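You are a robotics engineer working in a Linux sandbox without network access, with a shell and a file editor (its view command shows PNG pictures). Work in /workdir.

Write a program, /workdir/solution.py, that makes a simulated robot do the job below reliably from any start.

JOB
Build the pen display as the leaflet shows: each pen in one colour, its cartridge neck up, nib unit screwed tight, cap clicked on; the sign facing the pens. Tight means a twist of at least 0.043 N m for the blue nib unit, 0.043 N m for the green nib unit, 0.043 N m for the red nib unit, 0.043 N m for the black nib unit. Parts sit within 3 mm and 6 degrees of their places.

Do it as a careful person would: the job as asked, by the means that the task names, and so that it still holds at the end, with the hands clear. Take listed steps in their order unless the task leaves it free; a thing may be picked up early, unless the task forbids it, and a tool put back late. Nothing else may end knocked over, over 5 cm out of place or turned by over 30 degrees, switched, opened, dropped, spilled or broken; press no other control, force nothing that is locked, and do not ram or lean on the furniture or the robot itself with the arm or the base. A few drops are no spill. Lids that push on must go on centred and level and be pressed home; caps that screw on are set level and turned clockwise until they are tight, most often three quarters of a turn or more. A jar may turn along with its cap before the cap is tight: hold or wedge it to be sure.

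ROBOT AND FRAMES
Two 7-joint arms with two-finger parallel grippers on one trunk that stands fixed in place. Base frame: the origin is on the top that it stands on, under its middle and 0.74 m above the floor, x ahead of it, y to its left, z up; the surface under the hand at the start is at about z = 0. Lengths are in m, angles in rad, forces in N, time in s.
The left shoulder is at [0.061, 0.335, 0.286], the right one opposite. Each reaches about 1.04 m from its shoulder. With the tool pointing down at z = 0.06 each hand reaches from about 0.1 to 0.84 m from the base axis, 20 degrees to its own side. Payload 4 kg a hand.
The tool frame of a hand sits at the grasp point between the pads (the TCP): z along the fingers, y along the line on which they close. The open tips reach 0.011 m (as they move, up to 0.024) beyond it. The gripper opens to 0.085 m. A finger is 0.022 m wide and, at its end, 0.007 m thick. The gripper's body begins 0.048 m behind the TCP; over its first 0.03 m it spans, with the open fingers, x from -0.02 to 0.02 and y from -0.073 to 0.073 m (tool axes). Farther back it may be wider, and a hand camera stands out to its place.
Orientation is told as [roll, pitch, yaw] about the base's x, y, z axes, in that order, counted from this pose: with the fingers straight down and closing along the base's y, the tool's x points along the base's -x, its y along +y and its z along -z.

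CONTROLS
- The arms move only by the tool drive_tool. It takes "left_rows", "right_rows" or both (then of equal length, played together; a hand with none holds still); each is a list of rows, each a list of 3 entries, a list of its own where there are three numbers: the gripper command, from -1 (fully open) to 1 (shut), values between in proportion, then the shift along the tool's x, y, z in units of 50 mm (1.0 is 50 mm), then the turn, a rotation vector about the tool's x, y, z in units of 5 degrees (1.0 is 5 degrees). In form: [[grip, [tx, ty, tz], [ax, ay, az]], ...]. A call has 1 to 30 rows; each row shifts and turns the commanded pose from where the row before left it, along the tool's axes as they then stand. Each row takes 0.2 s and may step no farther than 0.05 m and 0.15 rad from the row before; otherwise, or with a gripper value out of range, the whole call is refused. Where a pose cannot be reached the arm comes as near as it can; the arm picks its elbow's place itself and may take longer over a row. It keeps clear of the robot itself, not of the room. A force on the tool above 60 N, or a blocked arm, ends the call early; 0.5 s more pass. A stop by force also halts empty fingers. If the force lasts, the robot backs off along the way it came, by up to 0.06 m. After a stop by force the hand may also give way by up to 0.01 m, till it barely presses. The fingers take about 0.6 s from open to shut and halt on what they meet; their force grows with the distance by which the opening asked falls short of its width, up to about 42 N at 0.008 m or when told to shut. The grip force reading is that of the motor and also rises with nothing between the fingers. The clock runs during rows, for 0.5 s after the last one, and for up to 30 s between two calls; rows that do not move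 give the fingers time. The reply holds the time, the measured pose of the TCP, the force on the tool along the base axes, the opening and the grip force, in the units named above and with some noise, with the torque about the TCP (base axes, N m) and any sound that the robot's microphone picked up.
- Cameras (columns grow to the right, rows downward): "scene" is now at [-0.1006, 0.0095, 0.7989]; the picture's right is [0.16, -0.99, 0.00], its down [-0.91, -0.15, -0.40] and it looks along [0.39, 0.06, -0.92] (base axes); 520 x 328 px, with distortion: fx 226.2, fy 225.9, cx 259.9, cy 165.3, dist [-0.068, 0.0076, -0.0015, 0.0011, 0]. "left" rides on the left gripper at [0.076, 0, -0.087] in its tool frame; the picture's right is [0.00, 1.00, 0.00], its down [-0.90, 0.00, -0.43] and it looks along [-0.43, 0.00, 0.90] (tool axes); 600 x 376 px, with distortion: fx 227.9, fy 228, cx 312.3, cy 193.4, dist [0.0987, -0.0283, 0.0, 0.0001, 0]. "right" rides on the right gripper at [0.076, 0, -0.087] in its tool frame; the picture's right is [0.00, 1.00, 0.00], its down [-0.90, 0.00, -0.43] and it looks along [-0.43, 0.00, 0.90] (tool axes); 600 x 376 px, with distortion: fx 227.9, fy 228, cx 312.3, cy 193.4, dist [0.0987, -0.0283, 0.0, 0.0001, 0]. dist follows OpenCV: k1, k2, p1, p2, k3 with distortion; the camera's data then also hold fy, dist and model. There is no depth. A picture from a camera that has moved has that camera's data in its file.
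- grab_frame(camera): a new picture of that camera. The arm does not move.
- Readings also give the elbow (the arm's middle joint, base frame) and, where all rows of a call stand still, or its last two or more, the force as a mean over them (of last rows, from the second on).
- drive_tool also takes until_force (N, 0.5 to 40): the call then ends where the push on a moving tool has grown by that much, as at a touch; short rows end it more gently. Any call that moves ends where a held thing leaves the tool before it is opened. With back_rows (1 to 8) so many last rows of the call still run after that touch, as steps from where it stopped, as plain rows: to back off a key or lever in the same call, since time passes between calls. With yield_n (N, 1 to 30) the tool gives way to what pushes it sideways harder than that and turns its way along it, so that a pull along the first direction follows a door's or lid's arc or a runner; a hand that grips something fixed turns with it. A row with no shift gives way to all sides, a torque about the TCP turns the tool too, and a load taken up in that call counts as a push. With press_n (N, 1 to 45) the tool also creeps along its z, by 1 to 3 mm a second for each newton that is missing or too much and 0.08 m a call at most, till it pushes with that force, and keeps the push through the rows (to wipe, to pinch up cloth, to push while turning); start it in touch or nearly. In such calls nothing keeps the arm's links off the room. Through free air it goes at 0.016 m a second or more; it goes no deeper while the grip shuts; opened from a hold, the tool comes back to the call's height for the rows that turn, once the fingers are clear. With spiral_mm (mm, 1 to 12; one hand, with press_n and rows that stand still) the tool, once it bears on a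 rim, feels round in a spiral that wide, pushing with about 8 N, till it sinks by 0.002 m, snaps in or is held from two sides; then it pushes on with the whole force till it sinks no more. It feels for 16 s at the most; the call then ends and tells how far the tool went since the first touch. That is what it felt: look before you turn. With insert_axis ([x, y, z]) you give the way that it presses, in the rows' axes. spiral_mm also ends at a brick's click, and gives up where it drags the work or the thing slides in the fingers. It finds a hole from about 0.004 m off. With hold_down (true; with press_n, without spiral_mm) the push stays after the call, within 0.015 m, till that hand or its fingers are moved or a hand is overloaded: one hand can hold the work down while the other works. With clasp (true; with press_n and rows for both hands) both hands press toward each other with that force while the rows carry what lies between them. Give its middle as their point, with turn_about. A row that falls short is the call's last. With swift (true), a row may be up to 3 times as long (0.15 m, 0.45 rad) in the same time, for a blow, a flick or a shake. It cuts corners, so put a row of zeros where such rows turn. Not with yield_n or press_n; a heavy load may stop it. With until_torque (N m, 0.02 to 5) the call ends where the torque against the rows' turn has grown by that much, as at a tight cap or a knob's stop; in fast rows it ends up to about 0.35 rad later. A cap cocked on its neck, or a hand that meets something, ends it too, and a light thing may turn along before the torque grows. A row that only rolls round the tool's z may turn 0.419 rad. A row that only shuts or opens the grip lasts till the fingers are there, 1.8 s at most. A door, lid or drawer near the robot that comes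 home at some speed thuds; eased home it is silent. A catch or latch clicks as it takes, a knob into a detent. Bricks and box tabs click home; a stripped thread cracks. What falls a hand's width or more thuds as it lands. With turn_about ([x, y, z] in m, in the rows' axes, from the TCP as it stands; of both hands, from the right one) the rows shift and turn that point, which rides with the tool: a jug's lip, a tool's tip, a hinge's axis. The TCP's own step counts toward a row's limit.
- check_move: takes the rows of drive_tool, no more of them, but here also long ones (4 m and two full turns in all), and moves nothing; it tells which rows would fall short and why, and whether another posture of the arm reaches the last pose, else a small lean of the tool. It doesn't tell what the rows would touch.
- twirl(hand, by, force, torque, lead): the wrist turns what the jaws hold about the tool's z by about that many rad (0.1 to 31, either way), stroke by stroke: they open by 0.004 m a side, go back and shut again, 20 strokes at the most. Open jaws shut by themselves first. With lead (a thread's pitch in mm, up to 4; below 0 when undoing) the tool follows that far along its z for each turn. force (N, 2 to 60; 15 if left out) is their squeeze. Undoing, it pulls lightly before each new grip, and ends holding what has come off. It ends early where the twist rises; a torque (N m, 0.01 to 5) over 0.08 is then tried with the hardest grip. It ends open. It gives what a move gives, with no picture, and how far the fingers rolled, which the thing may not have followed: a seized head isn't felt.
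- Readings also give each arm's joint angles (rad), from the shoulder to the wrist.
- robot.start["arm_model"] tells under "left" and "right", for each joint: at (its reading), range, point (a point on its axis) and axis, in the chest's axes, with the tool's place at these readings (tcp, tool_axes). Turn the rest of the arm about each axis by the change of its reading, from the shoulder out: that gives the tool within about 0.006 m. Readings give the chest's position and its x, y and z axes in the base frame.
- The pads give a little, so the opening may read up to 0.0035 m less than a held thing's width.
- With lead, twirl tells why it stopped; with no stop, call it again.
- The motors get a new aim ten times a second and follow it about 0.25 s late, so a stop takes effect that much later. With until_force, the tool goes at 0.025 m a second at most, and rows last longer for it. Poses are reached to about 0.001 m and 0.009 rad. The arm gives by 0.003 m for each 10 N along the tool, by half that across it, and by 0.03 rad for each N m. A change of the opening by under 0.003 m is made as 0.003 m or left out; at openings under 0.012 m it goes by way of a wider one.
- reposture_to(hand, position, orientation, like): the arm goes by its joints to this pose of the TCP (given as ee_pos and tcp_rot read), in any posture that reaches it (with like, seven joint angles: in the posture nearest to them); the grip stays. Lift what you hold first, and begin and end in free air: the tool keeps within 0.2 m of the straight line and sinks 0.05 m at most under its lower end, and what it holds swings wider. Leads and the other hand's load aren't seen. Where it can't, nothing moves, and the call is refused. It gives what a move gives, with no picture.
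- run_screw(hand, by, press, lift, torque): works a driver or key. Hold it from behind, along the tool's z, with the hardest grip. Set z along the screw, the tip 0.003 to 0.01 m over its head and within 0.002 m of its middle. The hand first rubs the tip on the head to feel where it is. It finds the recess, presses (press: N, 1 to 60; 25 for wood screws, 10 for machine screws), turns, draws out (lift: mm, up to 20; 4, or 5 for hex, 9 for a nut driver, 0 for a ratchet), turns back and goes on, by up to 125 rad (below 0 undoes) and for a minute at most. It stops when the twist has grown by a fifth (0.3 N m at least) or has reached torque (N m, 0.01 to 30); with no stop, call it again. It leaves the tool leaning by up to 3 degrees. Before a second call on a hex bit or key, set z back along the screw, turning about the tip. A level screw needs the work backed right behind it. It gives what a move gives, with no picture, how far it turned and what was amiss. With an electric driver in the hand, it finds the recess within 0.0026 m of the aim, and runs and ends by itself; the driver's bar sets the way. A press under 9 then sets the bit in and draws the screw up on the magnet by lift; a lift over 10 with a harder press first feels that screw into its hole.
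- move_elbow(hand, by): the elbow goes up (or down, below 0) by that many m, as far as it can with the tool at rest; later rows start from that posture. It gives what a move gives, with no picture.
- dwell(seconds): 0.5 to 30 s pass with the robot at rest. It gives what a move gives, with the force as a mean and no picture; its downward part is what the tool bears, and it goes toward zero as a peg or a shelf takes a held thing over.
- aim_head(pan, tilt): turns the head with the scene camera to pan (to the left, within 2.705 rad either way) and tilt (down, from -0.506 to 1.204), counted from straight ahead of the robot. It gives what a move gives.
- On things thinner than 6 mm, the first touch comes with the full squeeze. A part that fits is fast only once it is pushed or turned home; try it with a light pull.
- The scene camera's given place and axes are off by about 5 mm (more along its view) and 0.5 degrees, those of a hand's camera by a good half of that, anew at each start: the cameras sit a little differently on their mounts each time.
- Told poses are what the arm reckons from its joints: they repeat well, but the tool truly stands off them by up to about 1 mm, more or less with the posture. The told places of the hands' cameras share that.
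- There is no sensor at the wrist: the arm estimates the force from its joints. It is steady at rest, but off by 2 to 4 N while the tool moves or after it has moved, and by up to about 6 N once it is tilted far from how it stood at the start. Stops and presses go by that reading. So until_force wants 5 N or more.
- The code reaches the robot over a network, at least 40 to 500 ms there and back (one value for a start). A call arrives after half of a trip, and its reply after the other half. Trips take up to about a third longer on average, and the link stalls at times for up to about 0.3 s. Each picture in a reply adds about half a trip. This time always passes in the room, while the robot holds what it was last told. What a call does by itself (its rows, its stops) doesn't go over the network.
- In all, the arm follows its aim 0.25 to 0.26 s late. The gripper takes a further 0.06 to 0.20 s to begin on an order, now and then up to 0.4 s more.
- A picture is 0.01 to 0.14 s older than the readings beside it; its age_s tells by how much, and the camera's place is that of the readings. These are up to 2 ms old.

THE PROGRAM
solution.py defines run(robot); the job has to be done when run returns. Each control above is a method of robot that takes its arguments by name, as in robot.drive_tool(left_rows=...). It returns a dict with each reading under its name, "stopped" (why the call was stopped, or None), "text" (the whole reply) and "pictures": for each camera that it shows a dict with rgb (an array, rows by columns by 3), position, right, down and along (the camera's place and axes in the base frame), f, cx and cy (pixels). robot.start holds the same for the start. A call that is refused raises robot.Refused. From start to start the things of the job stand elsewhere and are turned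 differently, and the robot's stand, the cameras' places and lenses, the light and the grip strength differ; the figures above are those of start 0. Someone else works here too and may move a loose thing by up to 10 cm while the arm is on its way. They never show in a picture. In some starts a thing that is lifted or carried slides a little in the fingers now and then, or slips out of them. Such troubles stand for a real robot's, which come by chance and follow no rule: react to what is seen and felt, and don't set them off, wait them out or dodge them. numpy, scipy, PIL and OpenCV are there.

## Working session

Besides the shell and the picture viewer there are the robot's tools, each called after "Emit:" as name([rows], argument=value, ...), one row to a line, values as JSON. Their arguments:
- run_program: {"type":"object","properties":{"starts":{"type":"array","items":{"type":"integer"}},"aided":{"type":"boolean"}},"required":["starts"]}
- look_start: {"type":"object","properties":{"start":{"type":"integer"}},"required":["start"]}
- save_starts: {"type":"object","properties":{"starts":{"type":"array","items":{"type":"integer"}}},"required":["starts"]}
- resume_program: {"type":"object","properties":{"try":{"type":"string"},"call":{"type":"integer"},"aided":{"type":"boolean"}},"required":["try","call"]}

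Start 0 reads:
time_s: 0.0
left_ee_pos: [0.4488, 0.0983, 0.3085]
left_tcp_rot: [0.0, 0.002, 0.0]
left_wrist_force: [0.0, 0.0, 0.0]
left_ft_torque: [0.0, 0.0, 0.0]
left_finger_gap: 0.0853
left_gripper_force: 0.0
left_joint angles: [0.133, 0.419, -0.614, 1.403, 0.239, 1.396, 2.391]
left_elbow: [0.227, 0.314, 0.6719]
right_ee_pos: [0.4517, -0.3025, 0.3128]
right_tcp_rot: [0.0, -0.002, -0.002]
right_wrist_force: [0.0, 0.0, 0.0]
right_ft_torque: [0.0, 0.0, 0.0]
right_finger_gap: 0.0853
right_gripper_force: 0.1
right_joint angles: [-0.813, 0.628, -1.517, 1.578, 0.628, 1.532, 2.423]
right_elbow: [0.2181, -0.5141, 0.63]
chest position: [-0.0001, -0.0003, 0.2858]
chest axes: [[1.0, 0.0, 0.0], [0.0, 1.0, 0.0], [0.0, 0.0, 1.0]]
head pan, tilt: [0.159, 1.162]
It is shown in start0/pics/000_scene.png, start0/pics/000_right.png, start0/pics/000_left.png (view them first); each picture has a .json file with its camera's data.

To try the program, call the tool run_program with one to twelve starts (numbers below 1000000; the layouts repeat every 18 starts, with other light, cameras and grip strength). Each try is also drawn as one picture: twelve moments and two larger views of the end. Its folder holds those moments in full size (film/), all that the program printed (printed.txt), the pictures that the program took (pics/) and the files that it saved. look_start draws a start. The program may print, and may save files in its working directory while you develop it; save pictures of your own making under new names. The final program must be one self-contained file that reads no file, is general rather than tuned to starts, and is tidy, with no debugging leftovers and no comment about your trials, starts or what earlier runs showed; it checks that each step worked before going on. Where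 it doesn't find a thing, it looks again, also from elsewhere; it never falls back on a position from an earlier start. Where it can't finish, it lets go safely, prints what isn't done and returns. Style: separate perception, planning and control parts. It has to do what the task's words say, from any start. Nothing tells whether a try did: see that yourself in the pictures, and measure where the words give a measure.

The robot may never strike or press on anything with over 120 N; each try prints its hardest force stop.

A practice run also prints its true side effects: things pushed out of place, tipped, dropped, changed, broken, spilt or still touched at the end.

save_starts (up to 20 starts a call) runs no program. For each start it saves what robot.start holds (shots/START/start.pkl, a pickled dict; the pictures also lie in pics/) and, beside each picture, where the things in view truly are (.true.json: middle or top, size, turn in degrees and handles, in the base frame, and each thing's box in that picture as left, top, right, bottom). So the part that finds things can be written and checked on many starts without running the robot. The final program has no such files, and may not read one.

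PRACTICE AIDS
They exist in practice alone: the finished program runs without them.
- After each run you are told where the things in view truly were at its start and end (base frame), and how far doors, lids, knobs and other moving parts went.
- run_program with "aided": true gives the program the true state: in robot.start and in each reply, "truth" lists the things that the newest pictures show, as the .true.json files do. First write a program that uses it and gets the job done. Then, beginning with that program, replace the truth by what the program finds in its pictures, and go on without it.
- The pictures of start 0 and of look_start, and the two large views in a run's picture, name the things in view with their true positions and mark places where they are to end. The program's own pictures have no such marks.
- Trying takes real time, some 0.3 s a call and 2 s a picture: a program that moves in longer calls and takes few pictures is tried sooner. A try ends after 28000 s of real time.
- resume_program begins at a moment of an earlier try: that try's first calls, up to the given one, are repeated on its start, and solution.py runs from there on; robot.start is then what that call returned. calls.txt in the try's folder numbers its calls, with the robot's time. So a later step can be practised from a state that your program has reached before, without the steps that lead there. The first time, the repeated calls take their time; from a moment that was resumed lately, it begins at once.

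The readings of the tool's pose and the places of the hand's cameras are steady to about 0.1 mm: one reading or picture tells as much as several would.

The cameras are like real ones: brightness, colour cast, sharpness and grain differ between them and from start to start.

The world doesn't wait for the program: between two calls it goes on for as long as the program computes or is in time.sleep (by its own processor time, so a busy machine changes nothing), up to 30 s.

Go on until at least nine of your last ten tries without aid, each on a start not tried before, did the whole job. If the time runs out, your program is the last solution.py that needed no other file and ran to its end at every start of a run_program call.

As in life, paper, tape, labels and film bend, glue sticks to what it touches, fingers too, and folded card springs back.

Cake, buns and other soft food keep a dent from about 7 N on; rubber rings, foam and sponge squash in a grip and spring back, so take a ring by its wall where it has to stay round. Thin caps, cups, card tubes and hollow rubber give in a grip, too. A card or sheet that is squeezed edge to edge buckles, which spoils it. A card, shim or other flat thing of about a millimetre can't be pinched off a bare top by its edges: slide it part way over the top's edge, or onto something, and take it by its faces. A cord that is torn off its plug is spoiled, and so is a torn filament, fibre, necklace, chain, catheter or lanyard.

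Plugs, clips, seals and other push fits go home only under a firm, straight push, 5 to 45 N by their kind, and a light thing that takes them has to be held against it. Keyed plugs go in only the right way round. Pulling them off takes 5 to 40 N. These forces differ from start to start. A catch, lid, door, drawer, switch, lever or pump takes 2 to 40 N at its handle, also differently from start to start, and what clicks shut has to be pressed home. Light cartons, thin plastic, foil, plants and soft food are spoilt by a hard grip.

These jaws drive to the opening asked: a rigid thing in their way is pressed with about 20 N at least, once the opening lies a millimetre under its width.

```bash
cd /workdir; ls -laR . | head -50; for f in start0/pics/*.json; do echo $f; cat $f; echo; done; nproc; free -g; python3 -V
```

```text
.:
total 16
drwxr-xr-x  4 agent agent 4096 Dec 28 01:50 .
drwxr-xr-x 22 root  root  4096 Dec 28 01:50 ..
drwxr-xr-x  2 agent agent 4096 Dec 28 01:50 pics
drwxr-xr-x  3 agent agent 4096 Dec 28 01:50 start0

./pics:
total 8
drwxr-xr-x 2 agent agent 4096 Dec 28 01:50 .
drwxr-xr-x 4 agent agent 4096 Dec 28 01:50 ..

./start0:
total 12
drwxr-xr-x 3 agent agent 4096 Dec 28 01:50 .
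drwxr-xr-x 4 agent agent 4096 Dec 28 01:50 ..
drwxr-xr-x 2 agent agent 4096 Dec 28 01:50 pics

./start0/pics:
total 992
drwxr-xr-x 2 agent agent   4096 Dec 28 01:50 .
drwxr-xr-x 3 agent agent   4096 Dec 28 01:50 ..
-rw-r--r-- 1 agent agent    271 Jan  1  1970 000_left.json
-rw-r--r-- 1 agent agent 380210 Jan  1  1970 000_left.png
-rw-r--r-- 1 agent agent    269 Jan  1  1970 000_right.json
-rw-r--r-- 1 agent agent 342165 Jan  1  1970 000_right.png
-rw-r--r-- 1 agent agent    277 Jan  1  1970 000_scene.json
-rw-r--r-- 1 agent agent 268064 Jan  1  1970 000_scene.png
start0/pics/000_left.json
{"position": [0.3724, 0.0985, 0.3956], "right": [0.0008, 1.0, 0.0002], "down": [0.9034, -0.0009, 0.4288], "along": [0.4288, -0.0001, -0.9034], "f": 227.9, "cx": 312.3, "cy": 193.4, "fy": 228.0, "dist": [0.0987, -0.0283, 0.0, 0.0001, 0], "model": "radial", "age_s": 0.023}
start0/pics/000_right.json
{"position": [0.375, -0.3031, 0.3992], "right": [0.0022, 1.0, 0.0003], "down": [0.9018, -0.0021, 0.432], "along": [0.432, -0.0006, -0.9019], "f": 227.9, "cx": 312.3, "cy": 193.4, "fy": 228.0, "dist": [0.0987, -0.0283, 0.0, 0.0001, 0], "model": "radial", "age_s": 0.019}
start0/pics/000_scene.json
{"position": [-0.1006, 0.0095, 0.7989], "right": [0.1587, -0.9873, 0.0], "down": [-0.9061, -0.1457, -0.3972], "along": [0.3922, 0.0631, -0.9177], "f": 226.2, "cx": 259.9, "cy": 165.3, "fy": 225.9, "dist": [-0.068, 0.0076, -0.0015, 0.0011, 0], "model": "radial", "age_s": 0.023}
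2
               total        used        free      shared  buff/cache   available
Mem:               3           0           3           0           0           3
Swap:              0           0           0
Python 3.13.15
```

View /workdir/start0/pics/000_scene.png

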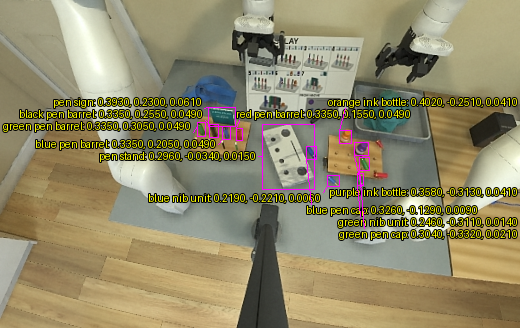

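View /workdir/start0/pics/000_right.png

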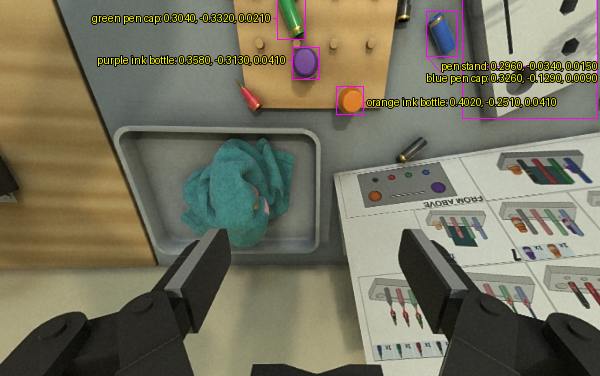

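View /workdir/start0/pics/000_left.png

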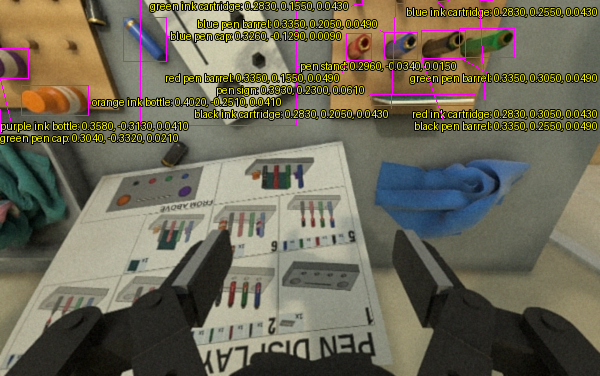

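Emit:
save_starts(starts=[0,1,2,3,4,5,6,7,8,9,10,11,12,13,14,15,16,17])

```text
shots/0: start.pkl, pics/000_scene.true.json, pics/000_right.true.json, pics/000_left.true.json
shots/1: start.pkl, pics/000_scene.true.json, pics/000_right.true.json, pics/000_left.true.json
shots/2: start.pkl, pics/000_scene.true.json, pics/000_right.true.json, pics/000_left.true.json
shots/3: start.pkl, pics/000_scene.true.json, pics/000_right.true.json, pics/000_left.true.json
shots/4: start.pkl, pics/000_scene.true.json, pics/000_right.true.json, pics/000_left.true.json
shots/5: start.pkl, pics/000_scene.true.json, pics/000_right.true.json, pics/000_left.true.json
shots/6: start.pkl, pics/000_scene.true.json, pics/000_right.true.json, pics/000_left.true.json
shots/7: start.pkl, pics/000_scene.true.json, pics/000_right.true.json, pics/000_left.true.json
shots/8: start.pkl, pics/000_scene.true.json, pics/000_right.true.json, pics/000_left.true.json
shots/9: start.pkl, pics/000_scene.true.json, pics/000_right.true.json, pics/000_left.true.json
shots/10: start.pkl, pics/000_scene.true.json, pics/000_right.true.json, pics/000_left.true.json
shots/11: start.pkl, pics/000_scene.true.json, pics/000_right.true.json, pics/000_left.true.json
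shots/12: start.pkl, pics/000_scene.true.json, pics/000_right.true.json, pics/000_left.true.json
shots/13: start.pkl, pics/000_scene.true.json, pics/000_right.true.json, pics/000_left.true.json
shots/14: start.pkl, pics/000_scene.true.json, pics/000_right.true.json, pics/000_left.true.json
shots/15: start.pkl, pics/000_scene.true.json, pics/000_right.true.json, pics/000_left.true.json
shots/16: start.pkl, pics/000_scene.true.json, pics/000_right.true.json, pics/000_left.true.json
shots/17: start.pkl, pics/000_scene.true.json, pics/000_right.true.json, pics/000_left.true.json
```

Emit:
look_start(start=1)

```text
time_s: 0.0
left_ee_pos: [0.447, 0.4399, 0.3526]
left_tcp_rot: [0.0, 0.0, 0.002]
left_wrist_force: [0.0, 0.0, 0.0]
left_ft_torque: [0.0, 0.0, 0.0]
left_finger_gap: 0.0853
left_gripper_force: 0.2
left_joint angles: [0.077, 0.22, 0.461, 1.478, -0.098, 1.466, -2.759]
left_elbow: [0.155, 0.3292, 0.6957]
right_ee_pos: [0.3759, -0.0203, 0.2775]
right_tcp_rot: [0.0, 0.0, 0.0]
right_wrist_force: [0.0, 0.0, 0.0]
right_ft_torque: [0.0, 0.0, 0.0]
right_finger_gap: 0.0853
right_gripper_force: 0.1
right_joint angles: [0.738, 0.347, -0.051, 1.529, 0.017, 1.265, 2.351]
right_elbow: [0.1698, -0.238, 0.6809]
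chest position: [-0.0001, -0.0001, 0.2859]
chest axes: [[1.0, 0.0004, 0.0], [-0.0004, 1.0, 0.0], [0.0, 0.0, 1.0]]
head pan, tilt: [0.009, 1.171]
pictures: runs/002_start1/pics/000_scene.png, runs/002_start1/pics/000_right.png, runs/002_start1/pics/000_left.png
```

```bash
cd /workdir; ls -R shots/0; for c in scene left right; do cat shots/0/pics/000_$c.true.json; echo; done; python3 -c "
import pickle
s=pickle.load(open('shots/0/start.pkl','rb'))
for k,v in s.items():
    if k=='pictures':
        for c,p in v.items(): print(c,{a:(b if a!='rgb' else b.shape) for a,b in p.items()})
    else: print(k,':',v)
"
```

```text
shots/0:
pics
start.pkl

shots/0/pics:
000_left.json
000_left.png
000_left.true.json
000_right.json
000_right.png
000_right.true.json
000_scene.json
000_scene.png
000_scene.true.json
{"time_s": 0.0, "things": [{"name": "pen stand", "centre": [0.296, -0.034, 0.015], "size": [0.24, 0.12, 0.03], "yaw": -153.0, "tilt": 0, "foot_top_z": [0.0, 0.03], "box": [262, 124, 314, 189]}, {"name": "blue pen barrel", "centre": [0.335, 0.205, 0.049], "size": [0.017, 0.02, 0.086], "yaw": -90.0, "tilt": 0, "foot_top_z": [0.006, 0.092], "box": [222, 126, 230, 139]}, {"name": "blue ink cartridge", "centre": [0.283, 0.255, 0.043], "size": [0.007, 0.007, 0.073], "yaw": -90.0, "tilt": 0, "foot_top_z": [0.006, 0.079]}, {"name": "green pen barrel", "centre": [0.335, 0.305, 0.049], "size": [0.017, 0.02, 0.086], "yaw": -90.0, "tilt": 0, "foot_top_z": [0.006, 0.092], "box": [197, 122, 205, 136]}, {"name": "green ink cartridge", "centre": [0.283, 0.155, 0.043], "size": [0.007, 0.007, 0.073], "yaw": -90.0, "tilt": 0, "foot_top_z": [0.006, 0.079]}, {"name": "red pen barrel", "centre": [0.335, 0.155, 0.049], "size": [0.017, 0.02, 0.086], "yaw": -90.0, "tilt": 0, "foot_top_z": [0.006, 0.092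], "box": [236, 128, 242, 140]}, {"name": "red ink cartridge", "centre": [0.283, 0.305, 0.043], "size": [0.007, 0.007, 0.073], "yaw": -90.0, "tilt": 0, "foot_top_z": [0.006, 0.079]}, {"name": "black pen barrel", "centre": [0.335, 0.255, 0.049], "size": [0.017, 0.02, 0.086], "yaw": -90.0, "tilt": 0, "foot_top_z": [0.006, 0.092], "box": [209, 124, 218, 137]}, {"name": "black ink cartridge", "centre": [0.283, 0.205, 0.043], "size": [0.007, 0.007, 0.073], "yaw": -90.0, "tilt": 0, "foot_top_z": [0.006, 0.079]}, {"name": "purple ink bottle", "centre": [0.358, -0.313, 0.041], "size": [0.034, 0.034, 0.058], "yaw": 37.0, "tilt": 0, "foot_top_z": [0.012, 0.07], "box": [354, 142, 368, 155]}, {"name": "orange ink bottle", "centre": [0.402, -0.251, 0.041], "size": [0.034, 0.034, 0.058], "yaw": -132.0, "tilt": 0, "foot_top_z": [0.012, 0.07], "box": [339, 130, 351, 143]}, {"name": "pen sign", "centre": [0.393, 0.23, 0.061], "size": [0.09, 0.003, 0.11], "yaw": -90.0, "tilt": 0, "foot_top_z": [0.006, 0.116], "box": [208, 107, 235, 126]}, {"name": "blue nib unit", "centre": [0.219, -0.221, 0.006], "size": [0.017, 0.017, 0.051], "yaw": -37.0, "tilt": 99, "foot_top_z": [-0.009, 0.021], "box": [327, 175, 339, 186]}, {"name": "blue pen cap", "centre": [0.326, -0.129, 0.009], "size": [0.018, 0.018, 0.047], "yaw": 128.0, "tilt": 90, "foot_top_z": [-0.004, 0.022], "box": [306, 146, 316, 159]}, {"name": "green nib unit", "centre": [0.246, -0.311, 0.014], "size": [0.017, 0.017, 0.051], "yaw": -150.0, "tilt": 78, "foot_top_z": [0.0, 0.028], "box": [357, 173, 363, 185]}, {"name": "green pen cap", "centre": [0.304, -0.332, 0.021], "size": [0.018, 0.018, 0.047], "yaw": 115.0, "tilt": 90, "foot_top_z": [0.01, 0.032], "box": [359, 157, 369, 170]}]}
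{"time_s": 0.0, "things": [{"name": "pen stand", "centre": [0.296, -0.034, 0.015], "size": [0.24, 0.12, 0.03], "yaw": -153.0, "tilt": 0, "foot_top_z": [0.0, 0.03], "box": [140, -6, 296, 125]}, {"name": "blue pen barrel", "centre": [0.335, 0.205, 0.049], "size": [0.017, 0.02, 0.086], "yaw": -90.0, "tilt": 0, "foot_top_z": [0.006, 0.092], "box": [384, 32, 417, 59]}, {"name": "blue ink cartridge", "centre": [0.283, 0.255, 0.043], "size": [0.007, 0.007, 0.073], "yaw": -90.0, "tilt": 0, "foot_top_z": [0.006, 0.079], "box": [437, -4, 448, 1]}, {"name": "green pen barrel", "centre": [0.335, 0.305, 0.049], "size": [0.017, 0.02, 0.086], "yaw": -90.0, "tilt": 0, "foot_top_z": [0.006, 0.092], "box": [459, 28, 514, 57]}, {"name": "green ink cartridge", "centre": [0.283, 0.155, 0.043], "size": [0.007, 0.007, 0.073], "yaw": -90.0, "tilt": 0, "foot_top_z": [0.006, 0.079], "box": [355, -2, 362, 4]}, {"name": "red pen barrel", "centre": [0.335, 0.155, 0.049], "size": [0.017, 0.02, 0.086], "yaw": -90.0, "tilt": 0, "foot_top_z": [0.006, 0.092], "box": [346, 33, 371, 60]}, {"name": "red ink cartridge", "centre": [0.283, 0.305, 0.043], "size": [0.007, 0.007, 0.073], "yaw": -90.0, "tilt": 0, "foot_top_z": [0.006, 0.079], "box": [479, -6, 492, 0]}, {"name": "black pen barrel", "centre": [0.335, 0.255, 0.049], "size": [0.017, 0.02, 0.086], "yaw": -90.0, "tilt": 0, "foot_top_z": [0.006, 0.092], "box": [421, 30, 465, 58]}, {"name": "black ink cartridge", "centre": [0.283, 0.205, 0.043], "size": [0.007, 0.007, 0.073], "yaw": -90.0, "tilt": 0, "foot_top_z": [0.006, 0.079], "box": [395, -3, 405, 3]}, {"name": "purple ink bottle", "centre": [0.358, -0.313, 0.041], "size": [0.034, 0.034, 0.058], "yaw": 37.0, "tilt": 0, "foot_top_z": [0.012, 0.07], "box": [-7, 48, 28, 78]}, {"name": "orange ink bottle",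 "centre": [0.402, -0.251, 0.041], "size": [0.034, 0.034, 0.058], "yaw": -132.0, "tilt": 0, "foot_top_z": [0.012, 0.07], "box": [21, 85, 88, 115]}, {"name": "pen sign", "centre": [0.393, 0.23, 0.061], "size": [0.09, 0.003, 0.11], "yaw": -90.0, "tilt": 0, "foot_top_z": [0.006, 0.116], "box": [371, 94, 475, 105]}, {"name": "blue nib unit", "centre": [0.219, -0.221, 0.006], "size": [0.017, 0.017, 0.051], "yaw": -37.0, "tilt": 99, "foot_top_z": [-0.009, 0.021]}, {"name": "blue pen cap", "centre": [0.326, -0.129, 0.009], "size": [0.018, 0.018, 0.047], "yaw": 128.0, "tilt": 90, "foot_top_z": [-0.004, 0.022], "box": [123, 17, 166, 61]}, {"name": "green nib unit", "centre": [0.246, -0.311, 0.014], "size": [0.017, 0.017, 0.051], "yaw": -150.0, "tilt": 78, "foot_top_z": [0.0, 0.028]}, {"name": "green pen cap", "centre": [0.304, -0.332, 0.021], "size": [0.018, 0.018, 0.047], "yaw": 115.0, "tilt": 90, "foot_top_z": [0.01, 0.032], "box": [-7, 30, -2, 38]}]}
{"time_s": 0.0, "things": [{"name": "pen stand", "centre": [0.296, -0.034, 0.015], "size": [0.24, 0.12, 0.03], "yaw": -153.0, "tilt": 0, "foot_top_z": [0.0, 0.03], "box": [462, -7, 597, 118]}, {"name": "blue pen barrel", "centre": [0.335, 0.205, 0.049], "size": [0.017, 0.02, 0.086], "yaw": -90.0, "tilt": 0, "foot_top_z": [0.006, 0.092]}, {"name": "blue ink cartridge", "centre": [0.283, 0.255, 0.043], "size": [0.007, 0.007, 0.073], "yaw": -90.0, "tilt": 0, "foot_top_z": [0.006, 0.079]}, {"name": "green pen barrel", "centre": [0.335, 0.305, 0.049], "size": [0.017, 0.02, 0.086], "yaw": -90.0, "tilt": 0, "foot_top_z": [0.006, 0.092]}, {"name": "green ink cartridge", "centre": [0.283, 0.155, 0.043], "size": [0.007, 0.007, 0.073], "yaw": -90.0, "tilt": 0, "foot_top_z": [0.006, 0.079]}, {"name": "red pen barrel", "centre": [0.335, 0.155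, 0.049], "size": [0.017, 0.02, 0.086], "yaw": -90.0, "tilt": 0, "foot_top_z": [0.006, 0.092]}, {"name": "red ink cartridge", "centre": [0.283, 0.305, 0.043], "size": [0.007, 0.007, 0.073], "yaw": -90.0, "tilt": 0, "foot_top_z": [0.006, 0.079]}, {"name": "black pen barrel", "centre": [0.335, 0.255, 0.049], "size": [0.017, 0.02, 0.086], "yaw": -90.0, "tilt": 0, "foot_top_z": [0.006, 0.092]}, {"name": "black ink cartridge", "centre": [0.283, 0.205, 0.043], "size": [0.007, 0.007, 0.073], "yaw": -90.0, "tilt": 0, "foot_top_z": [0.006, 0.079]}, {"name": "purple ink bottle", "centre": [0.358, -0.313, 0.041], "size": [0.034, 0.034, 0.058], "yaw": 37.0, "tilt": 0, "foot_top_z": [0.012, 0.07], "box": [292, 47, 319, 79]}, {"name": "orange ink bottle", "centre": [0.402, -0.251, 0.041], "size": [0.034, 0.034, 0.058], "yaw": -132.0, "tilt": 0, "foot_top_z": [0.012, 0.07], "box": [336, 86, 363, 114]}, {"name": "pen sign", "centre": [0.393, 0.23, 0.061], "size": [0.09, 0.003, 0.11], "yaw": -90.0, "tilt": 0, "foot_top_z": [0.006, 0.116]}, {"name": "blue nib unit", "centre": [0.219, -0.221, 0.006], "size": [0.017, 0.017, 0.051], "yaw": -37.0, "tilt": 99, "foot_top_z": [-0.009, 0.021]}, {"name": "blue pen cap", "centre": [0.326, -0.129, 0.009], "size": [0.018, 0.018, 0.047], "yaw": 128.0, "tilt": 90, "foot_top_z": [-0.004, 0.022], "box": [426, 11, 457, 56]}, {"name": "green nib unit", "centre": [0.246, -0.311, 0.014], "size": [0.017, 0.017, 0.051], "yaw": -150.0, "tilt": 78, "foot_top_z": [0.0, 0.028]}, {"name": "green pen cap", "centre": [0.304, -0.332, 0.021], "size": [0.018, 0.018, 0.047], "yaw": 115.0, "tilt": 90, "foot_top_z": [0.01, 0.032], "box": [277, -2, 305, 39]}]}
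stopped : None
text : time_s: 0.0
left_ee_pos: [0.4488, 0.0983, 0.3085]
left_tcp_rot: [0.0, 0.002, 0.0]
left_wrist_force: [0.0, 0.0, 0.0]
left_ft_torque: [0.0, 0.0, 0.0]
left_finger_gap: 0.0853
left_gripper_force: 0.0
left_joint angles: [0.133, 0.419, -0.614, 1.403, 0.239, 1.396, 2.391]
left_elbow: [0.227, 0.314, 0.6719]
right_ee_pos: [0.4517, -0.3025, 0.3128]
right_tcp_rot: [0.0, -0.002, -0.002]
right_wrist_force: [0.0, 0.0, 0.0]
right_ft_torque: [0.0, 0.0, 0.0]
right_finger_gap: 0.0853
right_gripper_force: 0.1
right_joint angles: [-0.813, 0.628, -1.517, 1.578, 0.628, 1.532, 2.423]
right_elbow: [0.2181, -0.5141, 0.63]
chest position: [-0.0001, -0.0003, 0.2858]
chest axes: [[1.0, 0.0, 0.0], [0.0, 1.0, 0.0], [0.0, 0.0, 1.0]]
head pan, tilt: [0.159, 1.162]
time_s : 0.0
left_ee_pos : [0.4488, 0.0983, 0.3085]
left_tcp_rot : [0.0, 0.002, 0.0]
left_wrist_force : [0.0, 0.0, 0.0]
left_ft_torque : [0.0, 0.0, 0.0]
left_finger_gap : 0.0853
left_gripper_force : 0.0
left_joint angles : [0.133, 0.419, -0.614, 1.403, 0.239, 1.396, 2.391]
left_elbow : [0.227, 0.314, 0.6719]
right_ee_pos : [0.4517, -0.3025, 0.3128]
right_tcp_rot : [0.0, -0.002, -0.002]
right_wrist_force : [0.0, 0.0, 0.0]
right_ft_torque : [0.0, 0.0, 0.0]
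right_finger_gap : 0.0853
right_gripper_force : 0.1
right_joint angles : [-0.813, 0.628, -1.517, 1.578, 0.628, 1.532, 2.423]
right_elbow : [0.2181, -0.5141, 0.63]
chest position : [-0.0001, -0.0003, 0.2858]
chest axes : [[1.0, 0.0, 0.0], [0.0, 1.0, 0.0], [0.0, 0.0, 1.0]]
head pan, tilt : [0.159, 1.162]
scene {'position': array([-0.1006,  0.0095,  0.7989]), 'right': array([ 0.1587, -0.9873,  0.    ]), 'down': array([-0.9061, -0.1457, -0.3972]), 'along': array([ 0.3922,  0.0631, -0.9177]), 'f': 226.2, 'cx': 259.9, 'cy': 165.3, 'fy': 225.9, 'dist': array([-0.068 ,  0.0076, -0.0015,  0.0011,  0.    ]), 'model': 'radial', 'age_s': 0.023, 'rgb': (328, 520, 3)}
right {'position': array([ 0.375 , -0.3031,  0.3992]), 'right': array([2.2e-03, 1.0e+00, 3.0e-04]), 'down': array([ 0.9018, -0.0021,  0.432 ]), 'along': array([ 4.320e-01, -6.000e-04, -9.019e-01]), 'f': 227.9, 'cx': 312.3, 'cy': 193.4, 'fy': 228.0, 'dist': array([ 0.0987, -0.0283,  0.    ,  0.0001,  0.    ]), 'model': 'radial', 'age_s': 0.019, 'rgb': (376, 600, 3)}
left {'position': array([0.3724, 0.0985, 0.3956]), 'right': array([8.e-04, 1.e+00, 2.e-04]), 'down': array([ 9.034e-01, -9.000e-04,  4.288e-01]), 'along': array([ 4.288e-01, -1.000e-04, -9.034e-01]), 'f': 227.9, 'cx': 312.3, 'cy': 193.4, 'fy': 228.0, 'dist': array([ 0.0987, -0.0283,  0.    ,  0.0001,  0.    ]), 'model': 'radial', 'age_s': 0.023, 'rgb': (376, 600, 3)}
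arm_model : {'left': {'at': [0.13317, 0.41853, -0.61523, 1.40377, 0.23946, 1.39574, 2.3918], 'range': [[-3.05433, 3.05433], [-2.19911, 2.19911], [-3.05433, 3.05433], [0.03491, 2.53073], [-3.05433, 3.05433], [-2.04204, 2.04204], [-3.05433, 3.05433]], 'point': [[0.06, 0.33, -0.1283], [0.0607, 0.3353, 0.0], [0.1463, 0.3303, 0.1923], [0.227, 0.3142, 0.386], [0.3732, 0.1697, 0.3509], [0.4494, 0.0985, 0.3324], [0.4491, 0.0984, 0.1649]], 'axis': [[0.0, 0.0, -1.0], [0.1328, 0.9911, 0.0], [0.4028, -0.054, 0.9137], [0.6311, 0.7394, -0.2345], [0.7207, -0.6707, -0.1753], [0.6811, 0.7322, -0.001], [-0.0015, 0.0, -1.0]], 'slides': [False, False, False, False, False, False, False], 'tcp': [0.4488, 0.0984, 0.0229], 'tool_axes': [[-1.0, -0.0006, 0.0015], [-0.0006, 1.0, 0.0], [-0.0015, 0.0, -1.0]]}, 'right': {'at': [-0.8128, 0.62762, -1.51721, 1.57725, 0.62849, 1.53257, 2.42217], 'range': [[-3.05433, 3.05433], [-2.19911, 2.19911], [-3.05433, 3.05433], [0.03491, 2.53073], [-3.05433, 3.05433], [-2.04204, 2.04204], [-3.05433, 3.05433]], 'point': [[0.06, -0.33, -0.1283], [0.0561, -0.3337, 0.0], [0.1364, -0.4278, 0.1703], [0.218, -0.5135, 0.3443], [0.3716, -0.3725, 0.3404], [0.4511, -0.3027, 0.3365], [0.4514, -0.3026, 0.1691]], 'axis': [[0.0, 0.0, 1.0], [0.7262, 0.6875, 0.0], [-0.4037, 0.4264, -0.8094], [-0.5167, 0.6238, 0.5864], [-0.7523, -0.6577, 0.0367], [-0.6582, 0.7528, -0.0014], [-0.002, 0.0002, 1.0]], 'slides': [False, False, False, False, False, False, False], 'tcp': [0.4516, -0.3026, 0.027], 'tool_axes': [[-1.0, 0.0009, -0.002], [0.0009, 1.0, -0.0002], [0.002, -0.0002, -1.0]]}}
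```

View /workdir/runs/002_start1/pics/000_scene.png

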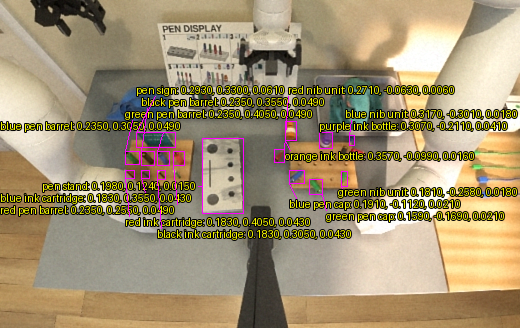

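```bash
cd /workdir; cat > truth.py <<'E'
import json,sys
for s in range(18):
    T={}
    for c in ['scene','left','right']:
        for t in json.load(open(f'shots/{s}/pics/000_{c}.true.json'))['things']:
            T[t['name']]=t
    print('== start',s)
    for n,t in T.items():
        if 'barrel' in n and 'blue' not in n: 
            print('   ',n,t['centre'],end=''); continue
        if 'cartr' in n and 'blue' not in n: 
            print('   ',n,t['centre'],end=''); continue
        print('\n ',n,t['centre'],t['yaw'],t['tilt'],{k:v for k,v in t.items() if k not in('name','centre','yaw','tilt','box','size','foot_top_z')} or '',end='')
    print()
E
python3 truth.py | head -120
python3 -c "
import pickle,numpy as np
from PIL import Image
ims=[pickle.load(open(f'shots/{s}/start.pkl','rb'))['pictures']['scene']['rgb'] for s in range(18)]
print([i.shape for i in ims])
for k in range(2):
  m=np.vstack([np.hstack(ims[k*9+r*3:k*9+r*3+3]) for r in range(3)])
  Image.fromarray(m).save(f'pics/scenes{k}.png')
"
```

```text
== start 0

  pen stand [0.296, -0.034, 0.015] -153.0 0 
  blue pen barrel [0.335, 0.205, 0.049] -90.0 0 
  blue ink cartridge [0.283, 0.255, 0.043] -90.0 0     green pen barrel [0.335, 0.305, 0.049]    green ink cartridge [0.283, 0.155, 0.043]    red pen barrel [0.335, 0.155, 0.049]    red ink cartridge [0.283, 0.305, 0.043]    black pen barrel [0.335, 0.255, 0.049]    black ink cartridge [0.283, 0.205, 0.043]
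  purple ink bottle [0.358, -0.313, 0.041] 37.0 0 
  orange ink bottle [0.402, -0.251, 0.041] -132.0 0 
  pen sign [0.393, 0.23, 0.061] -90.0 0 
  blue nib unit [0.219, -0.221, 0.006] -37.0 99 
  blue pen cap [0.326, -0.129, 0.009] 128.0 90 
  green nib unit [0.246, -0.311, 0.014] -150.0 78 
  green pen cap [0.304, -0.332, 0.021] 115.0 90 
== start 1

  pen stand [0.198, 0.124, 0.015] 5.0 0 
  blue pen barrel [0.235, 0.305, 0.049] -90.0 0 
  blue ink cartridge [0.183, 0.355, 0.043] -90.0 0     green pen barrel [0.235, 0.405, 0.049]    red pen barrel [0.235, 0.255, 0.049]    red ink cartridge [0.183, 0.405, 0.043]    black pen barrel [0.235, 0.355, 0.049]    black ink cartridge [0.183, 0.305, 0.043]
  purple ink bottle [0.307, -0.211, 0.041] -153.0 0 
  orange ink bottle [0.357, -0.099, 0.016] 90.0 91 
  pen sign [0.293, 0.33, 0.061] -90.0 0 
  blue nib unit [0.317, -0.301, 0.018] 29.0 67 
  blue pen cap [0.191, -0.112, 0.021] 42.0 90 
  green nib unit [0.181, -0.258, 0.018] -128.0 99 
  green pen cap [0.159, -0.169, 0.021] 130.0 89 
  red nib unit [0.271, -0.063, 0.006] -127.0 99 
== start 2

  pen stand [0.224, -0.131, 0.015] 14.0 0 
  blue pen barrel [0.285, 0.105, 0.049] -90.0 0     green pen barrel [0.285, 0.205, 0.049]    red pen barrel [0.285, 0.055, 0.049]    black pen barrel [0.285, 0.155, 0.049]
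  purple ink bottle [0.346, -0.435, 0.041] -80.0 0 
  orange ink bottle [0.338, -0.35, 0.041] -90.0 0 
  pen sign [0.343, 0.13, 0.061] -90.0 0 
  blue nib unit [0.359, -0.525, 0.006] -111.0 99 
  blue pen cap [0.285, -0.375, 0.036] 90.0 0 
  green nib unit [0.374, -0.284, 0.006] -65.0 99 
  green pen cap [0.306, -0.307, 0.021] 62.0 90 
  red pen cap [0.227, -0.345, 0.021] 44.0 90 
  black pen cap [0.242, -0.49, 0.021] 84.0 90 [(328, 520, 3), (328, 520, 3), (328, 520, 3), (328, 520, 3), (328, 520, 3), (328, 520, 3), (328, 520, 3), (328, 520, 3), (328, 520, 3), (328, 520, 3), (328, 520, 3), (328, 520, 3), (328, 520, 3), (328, 520, 3), (328, 520, 3), (328, 520, 3), (328, 520, 3), (328, 520, 3)]Traceback (most recent call last):
  File "/workdir/truth.py", line 13, in <module>
    print('\n ',n,t['centre'],t['yaw'],t['tilt'],{k:v for k,v in t.items() if k not in('name','centre','yaw','tilt','box','size','foot_top_z')} or '',end='')
                              ~^^^^^^^
KeyError: 'yaw'
```

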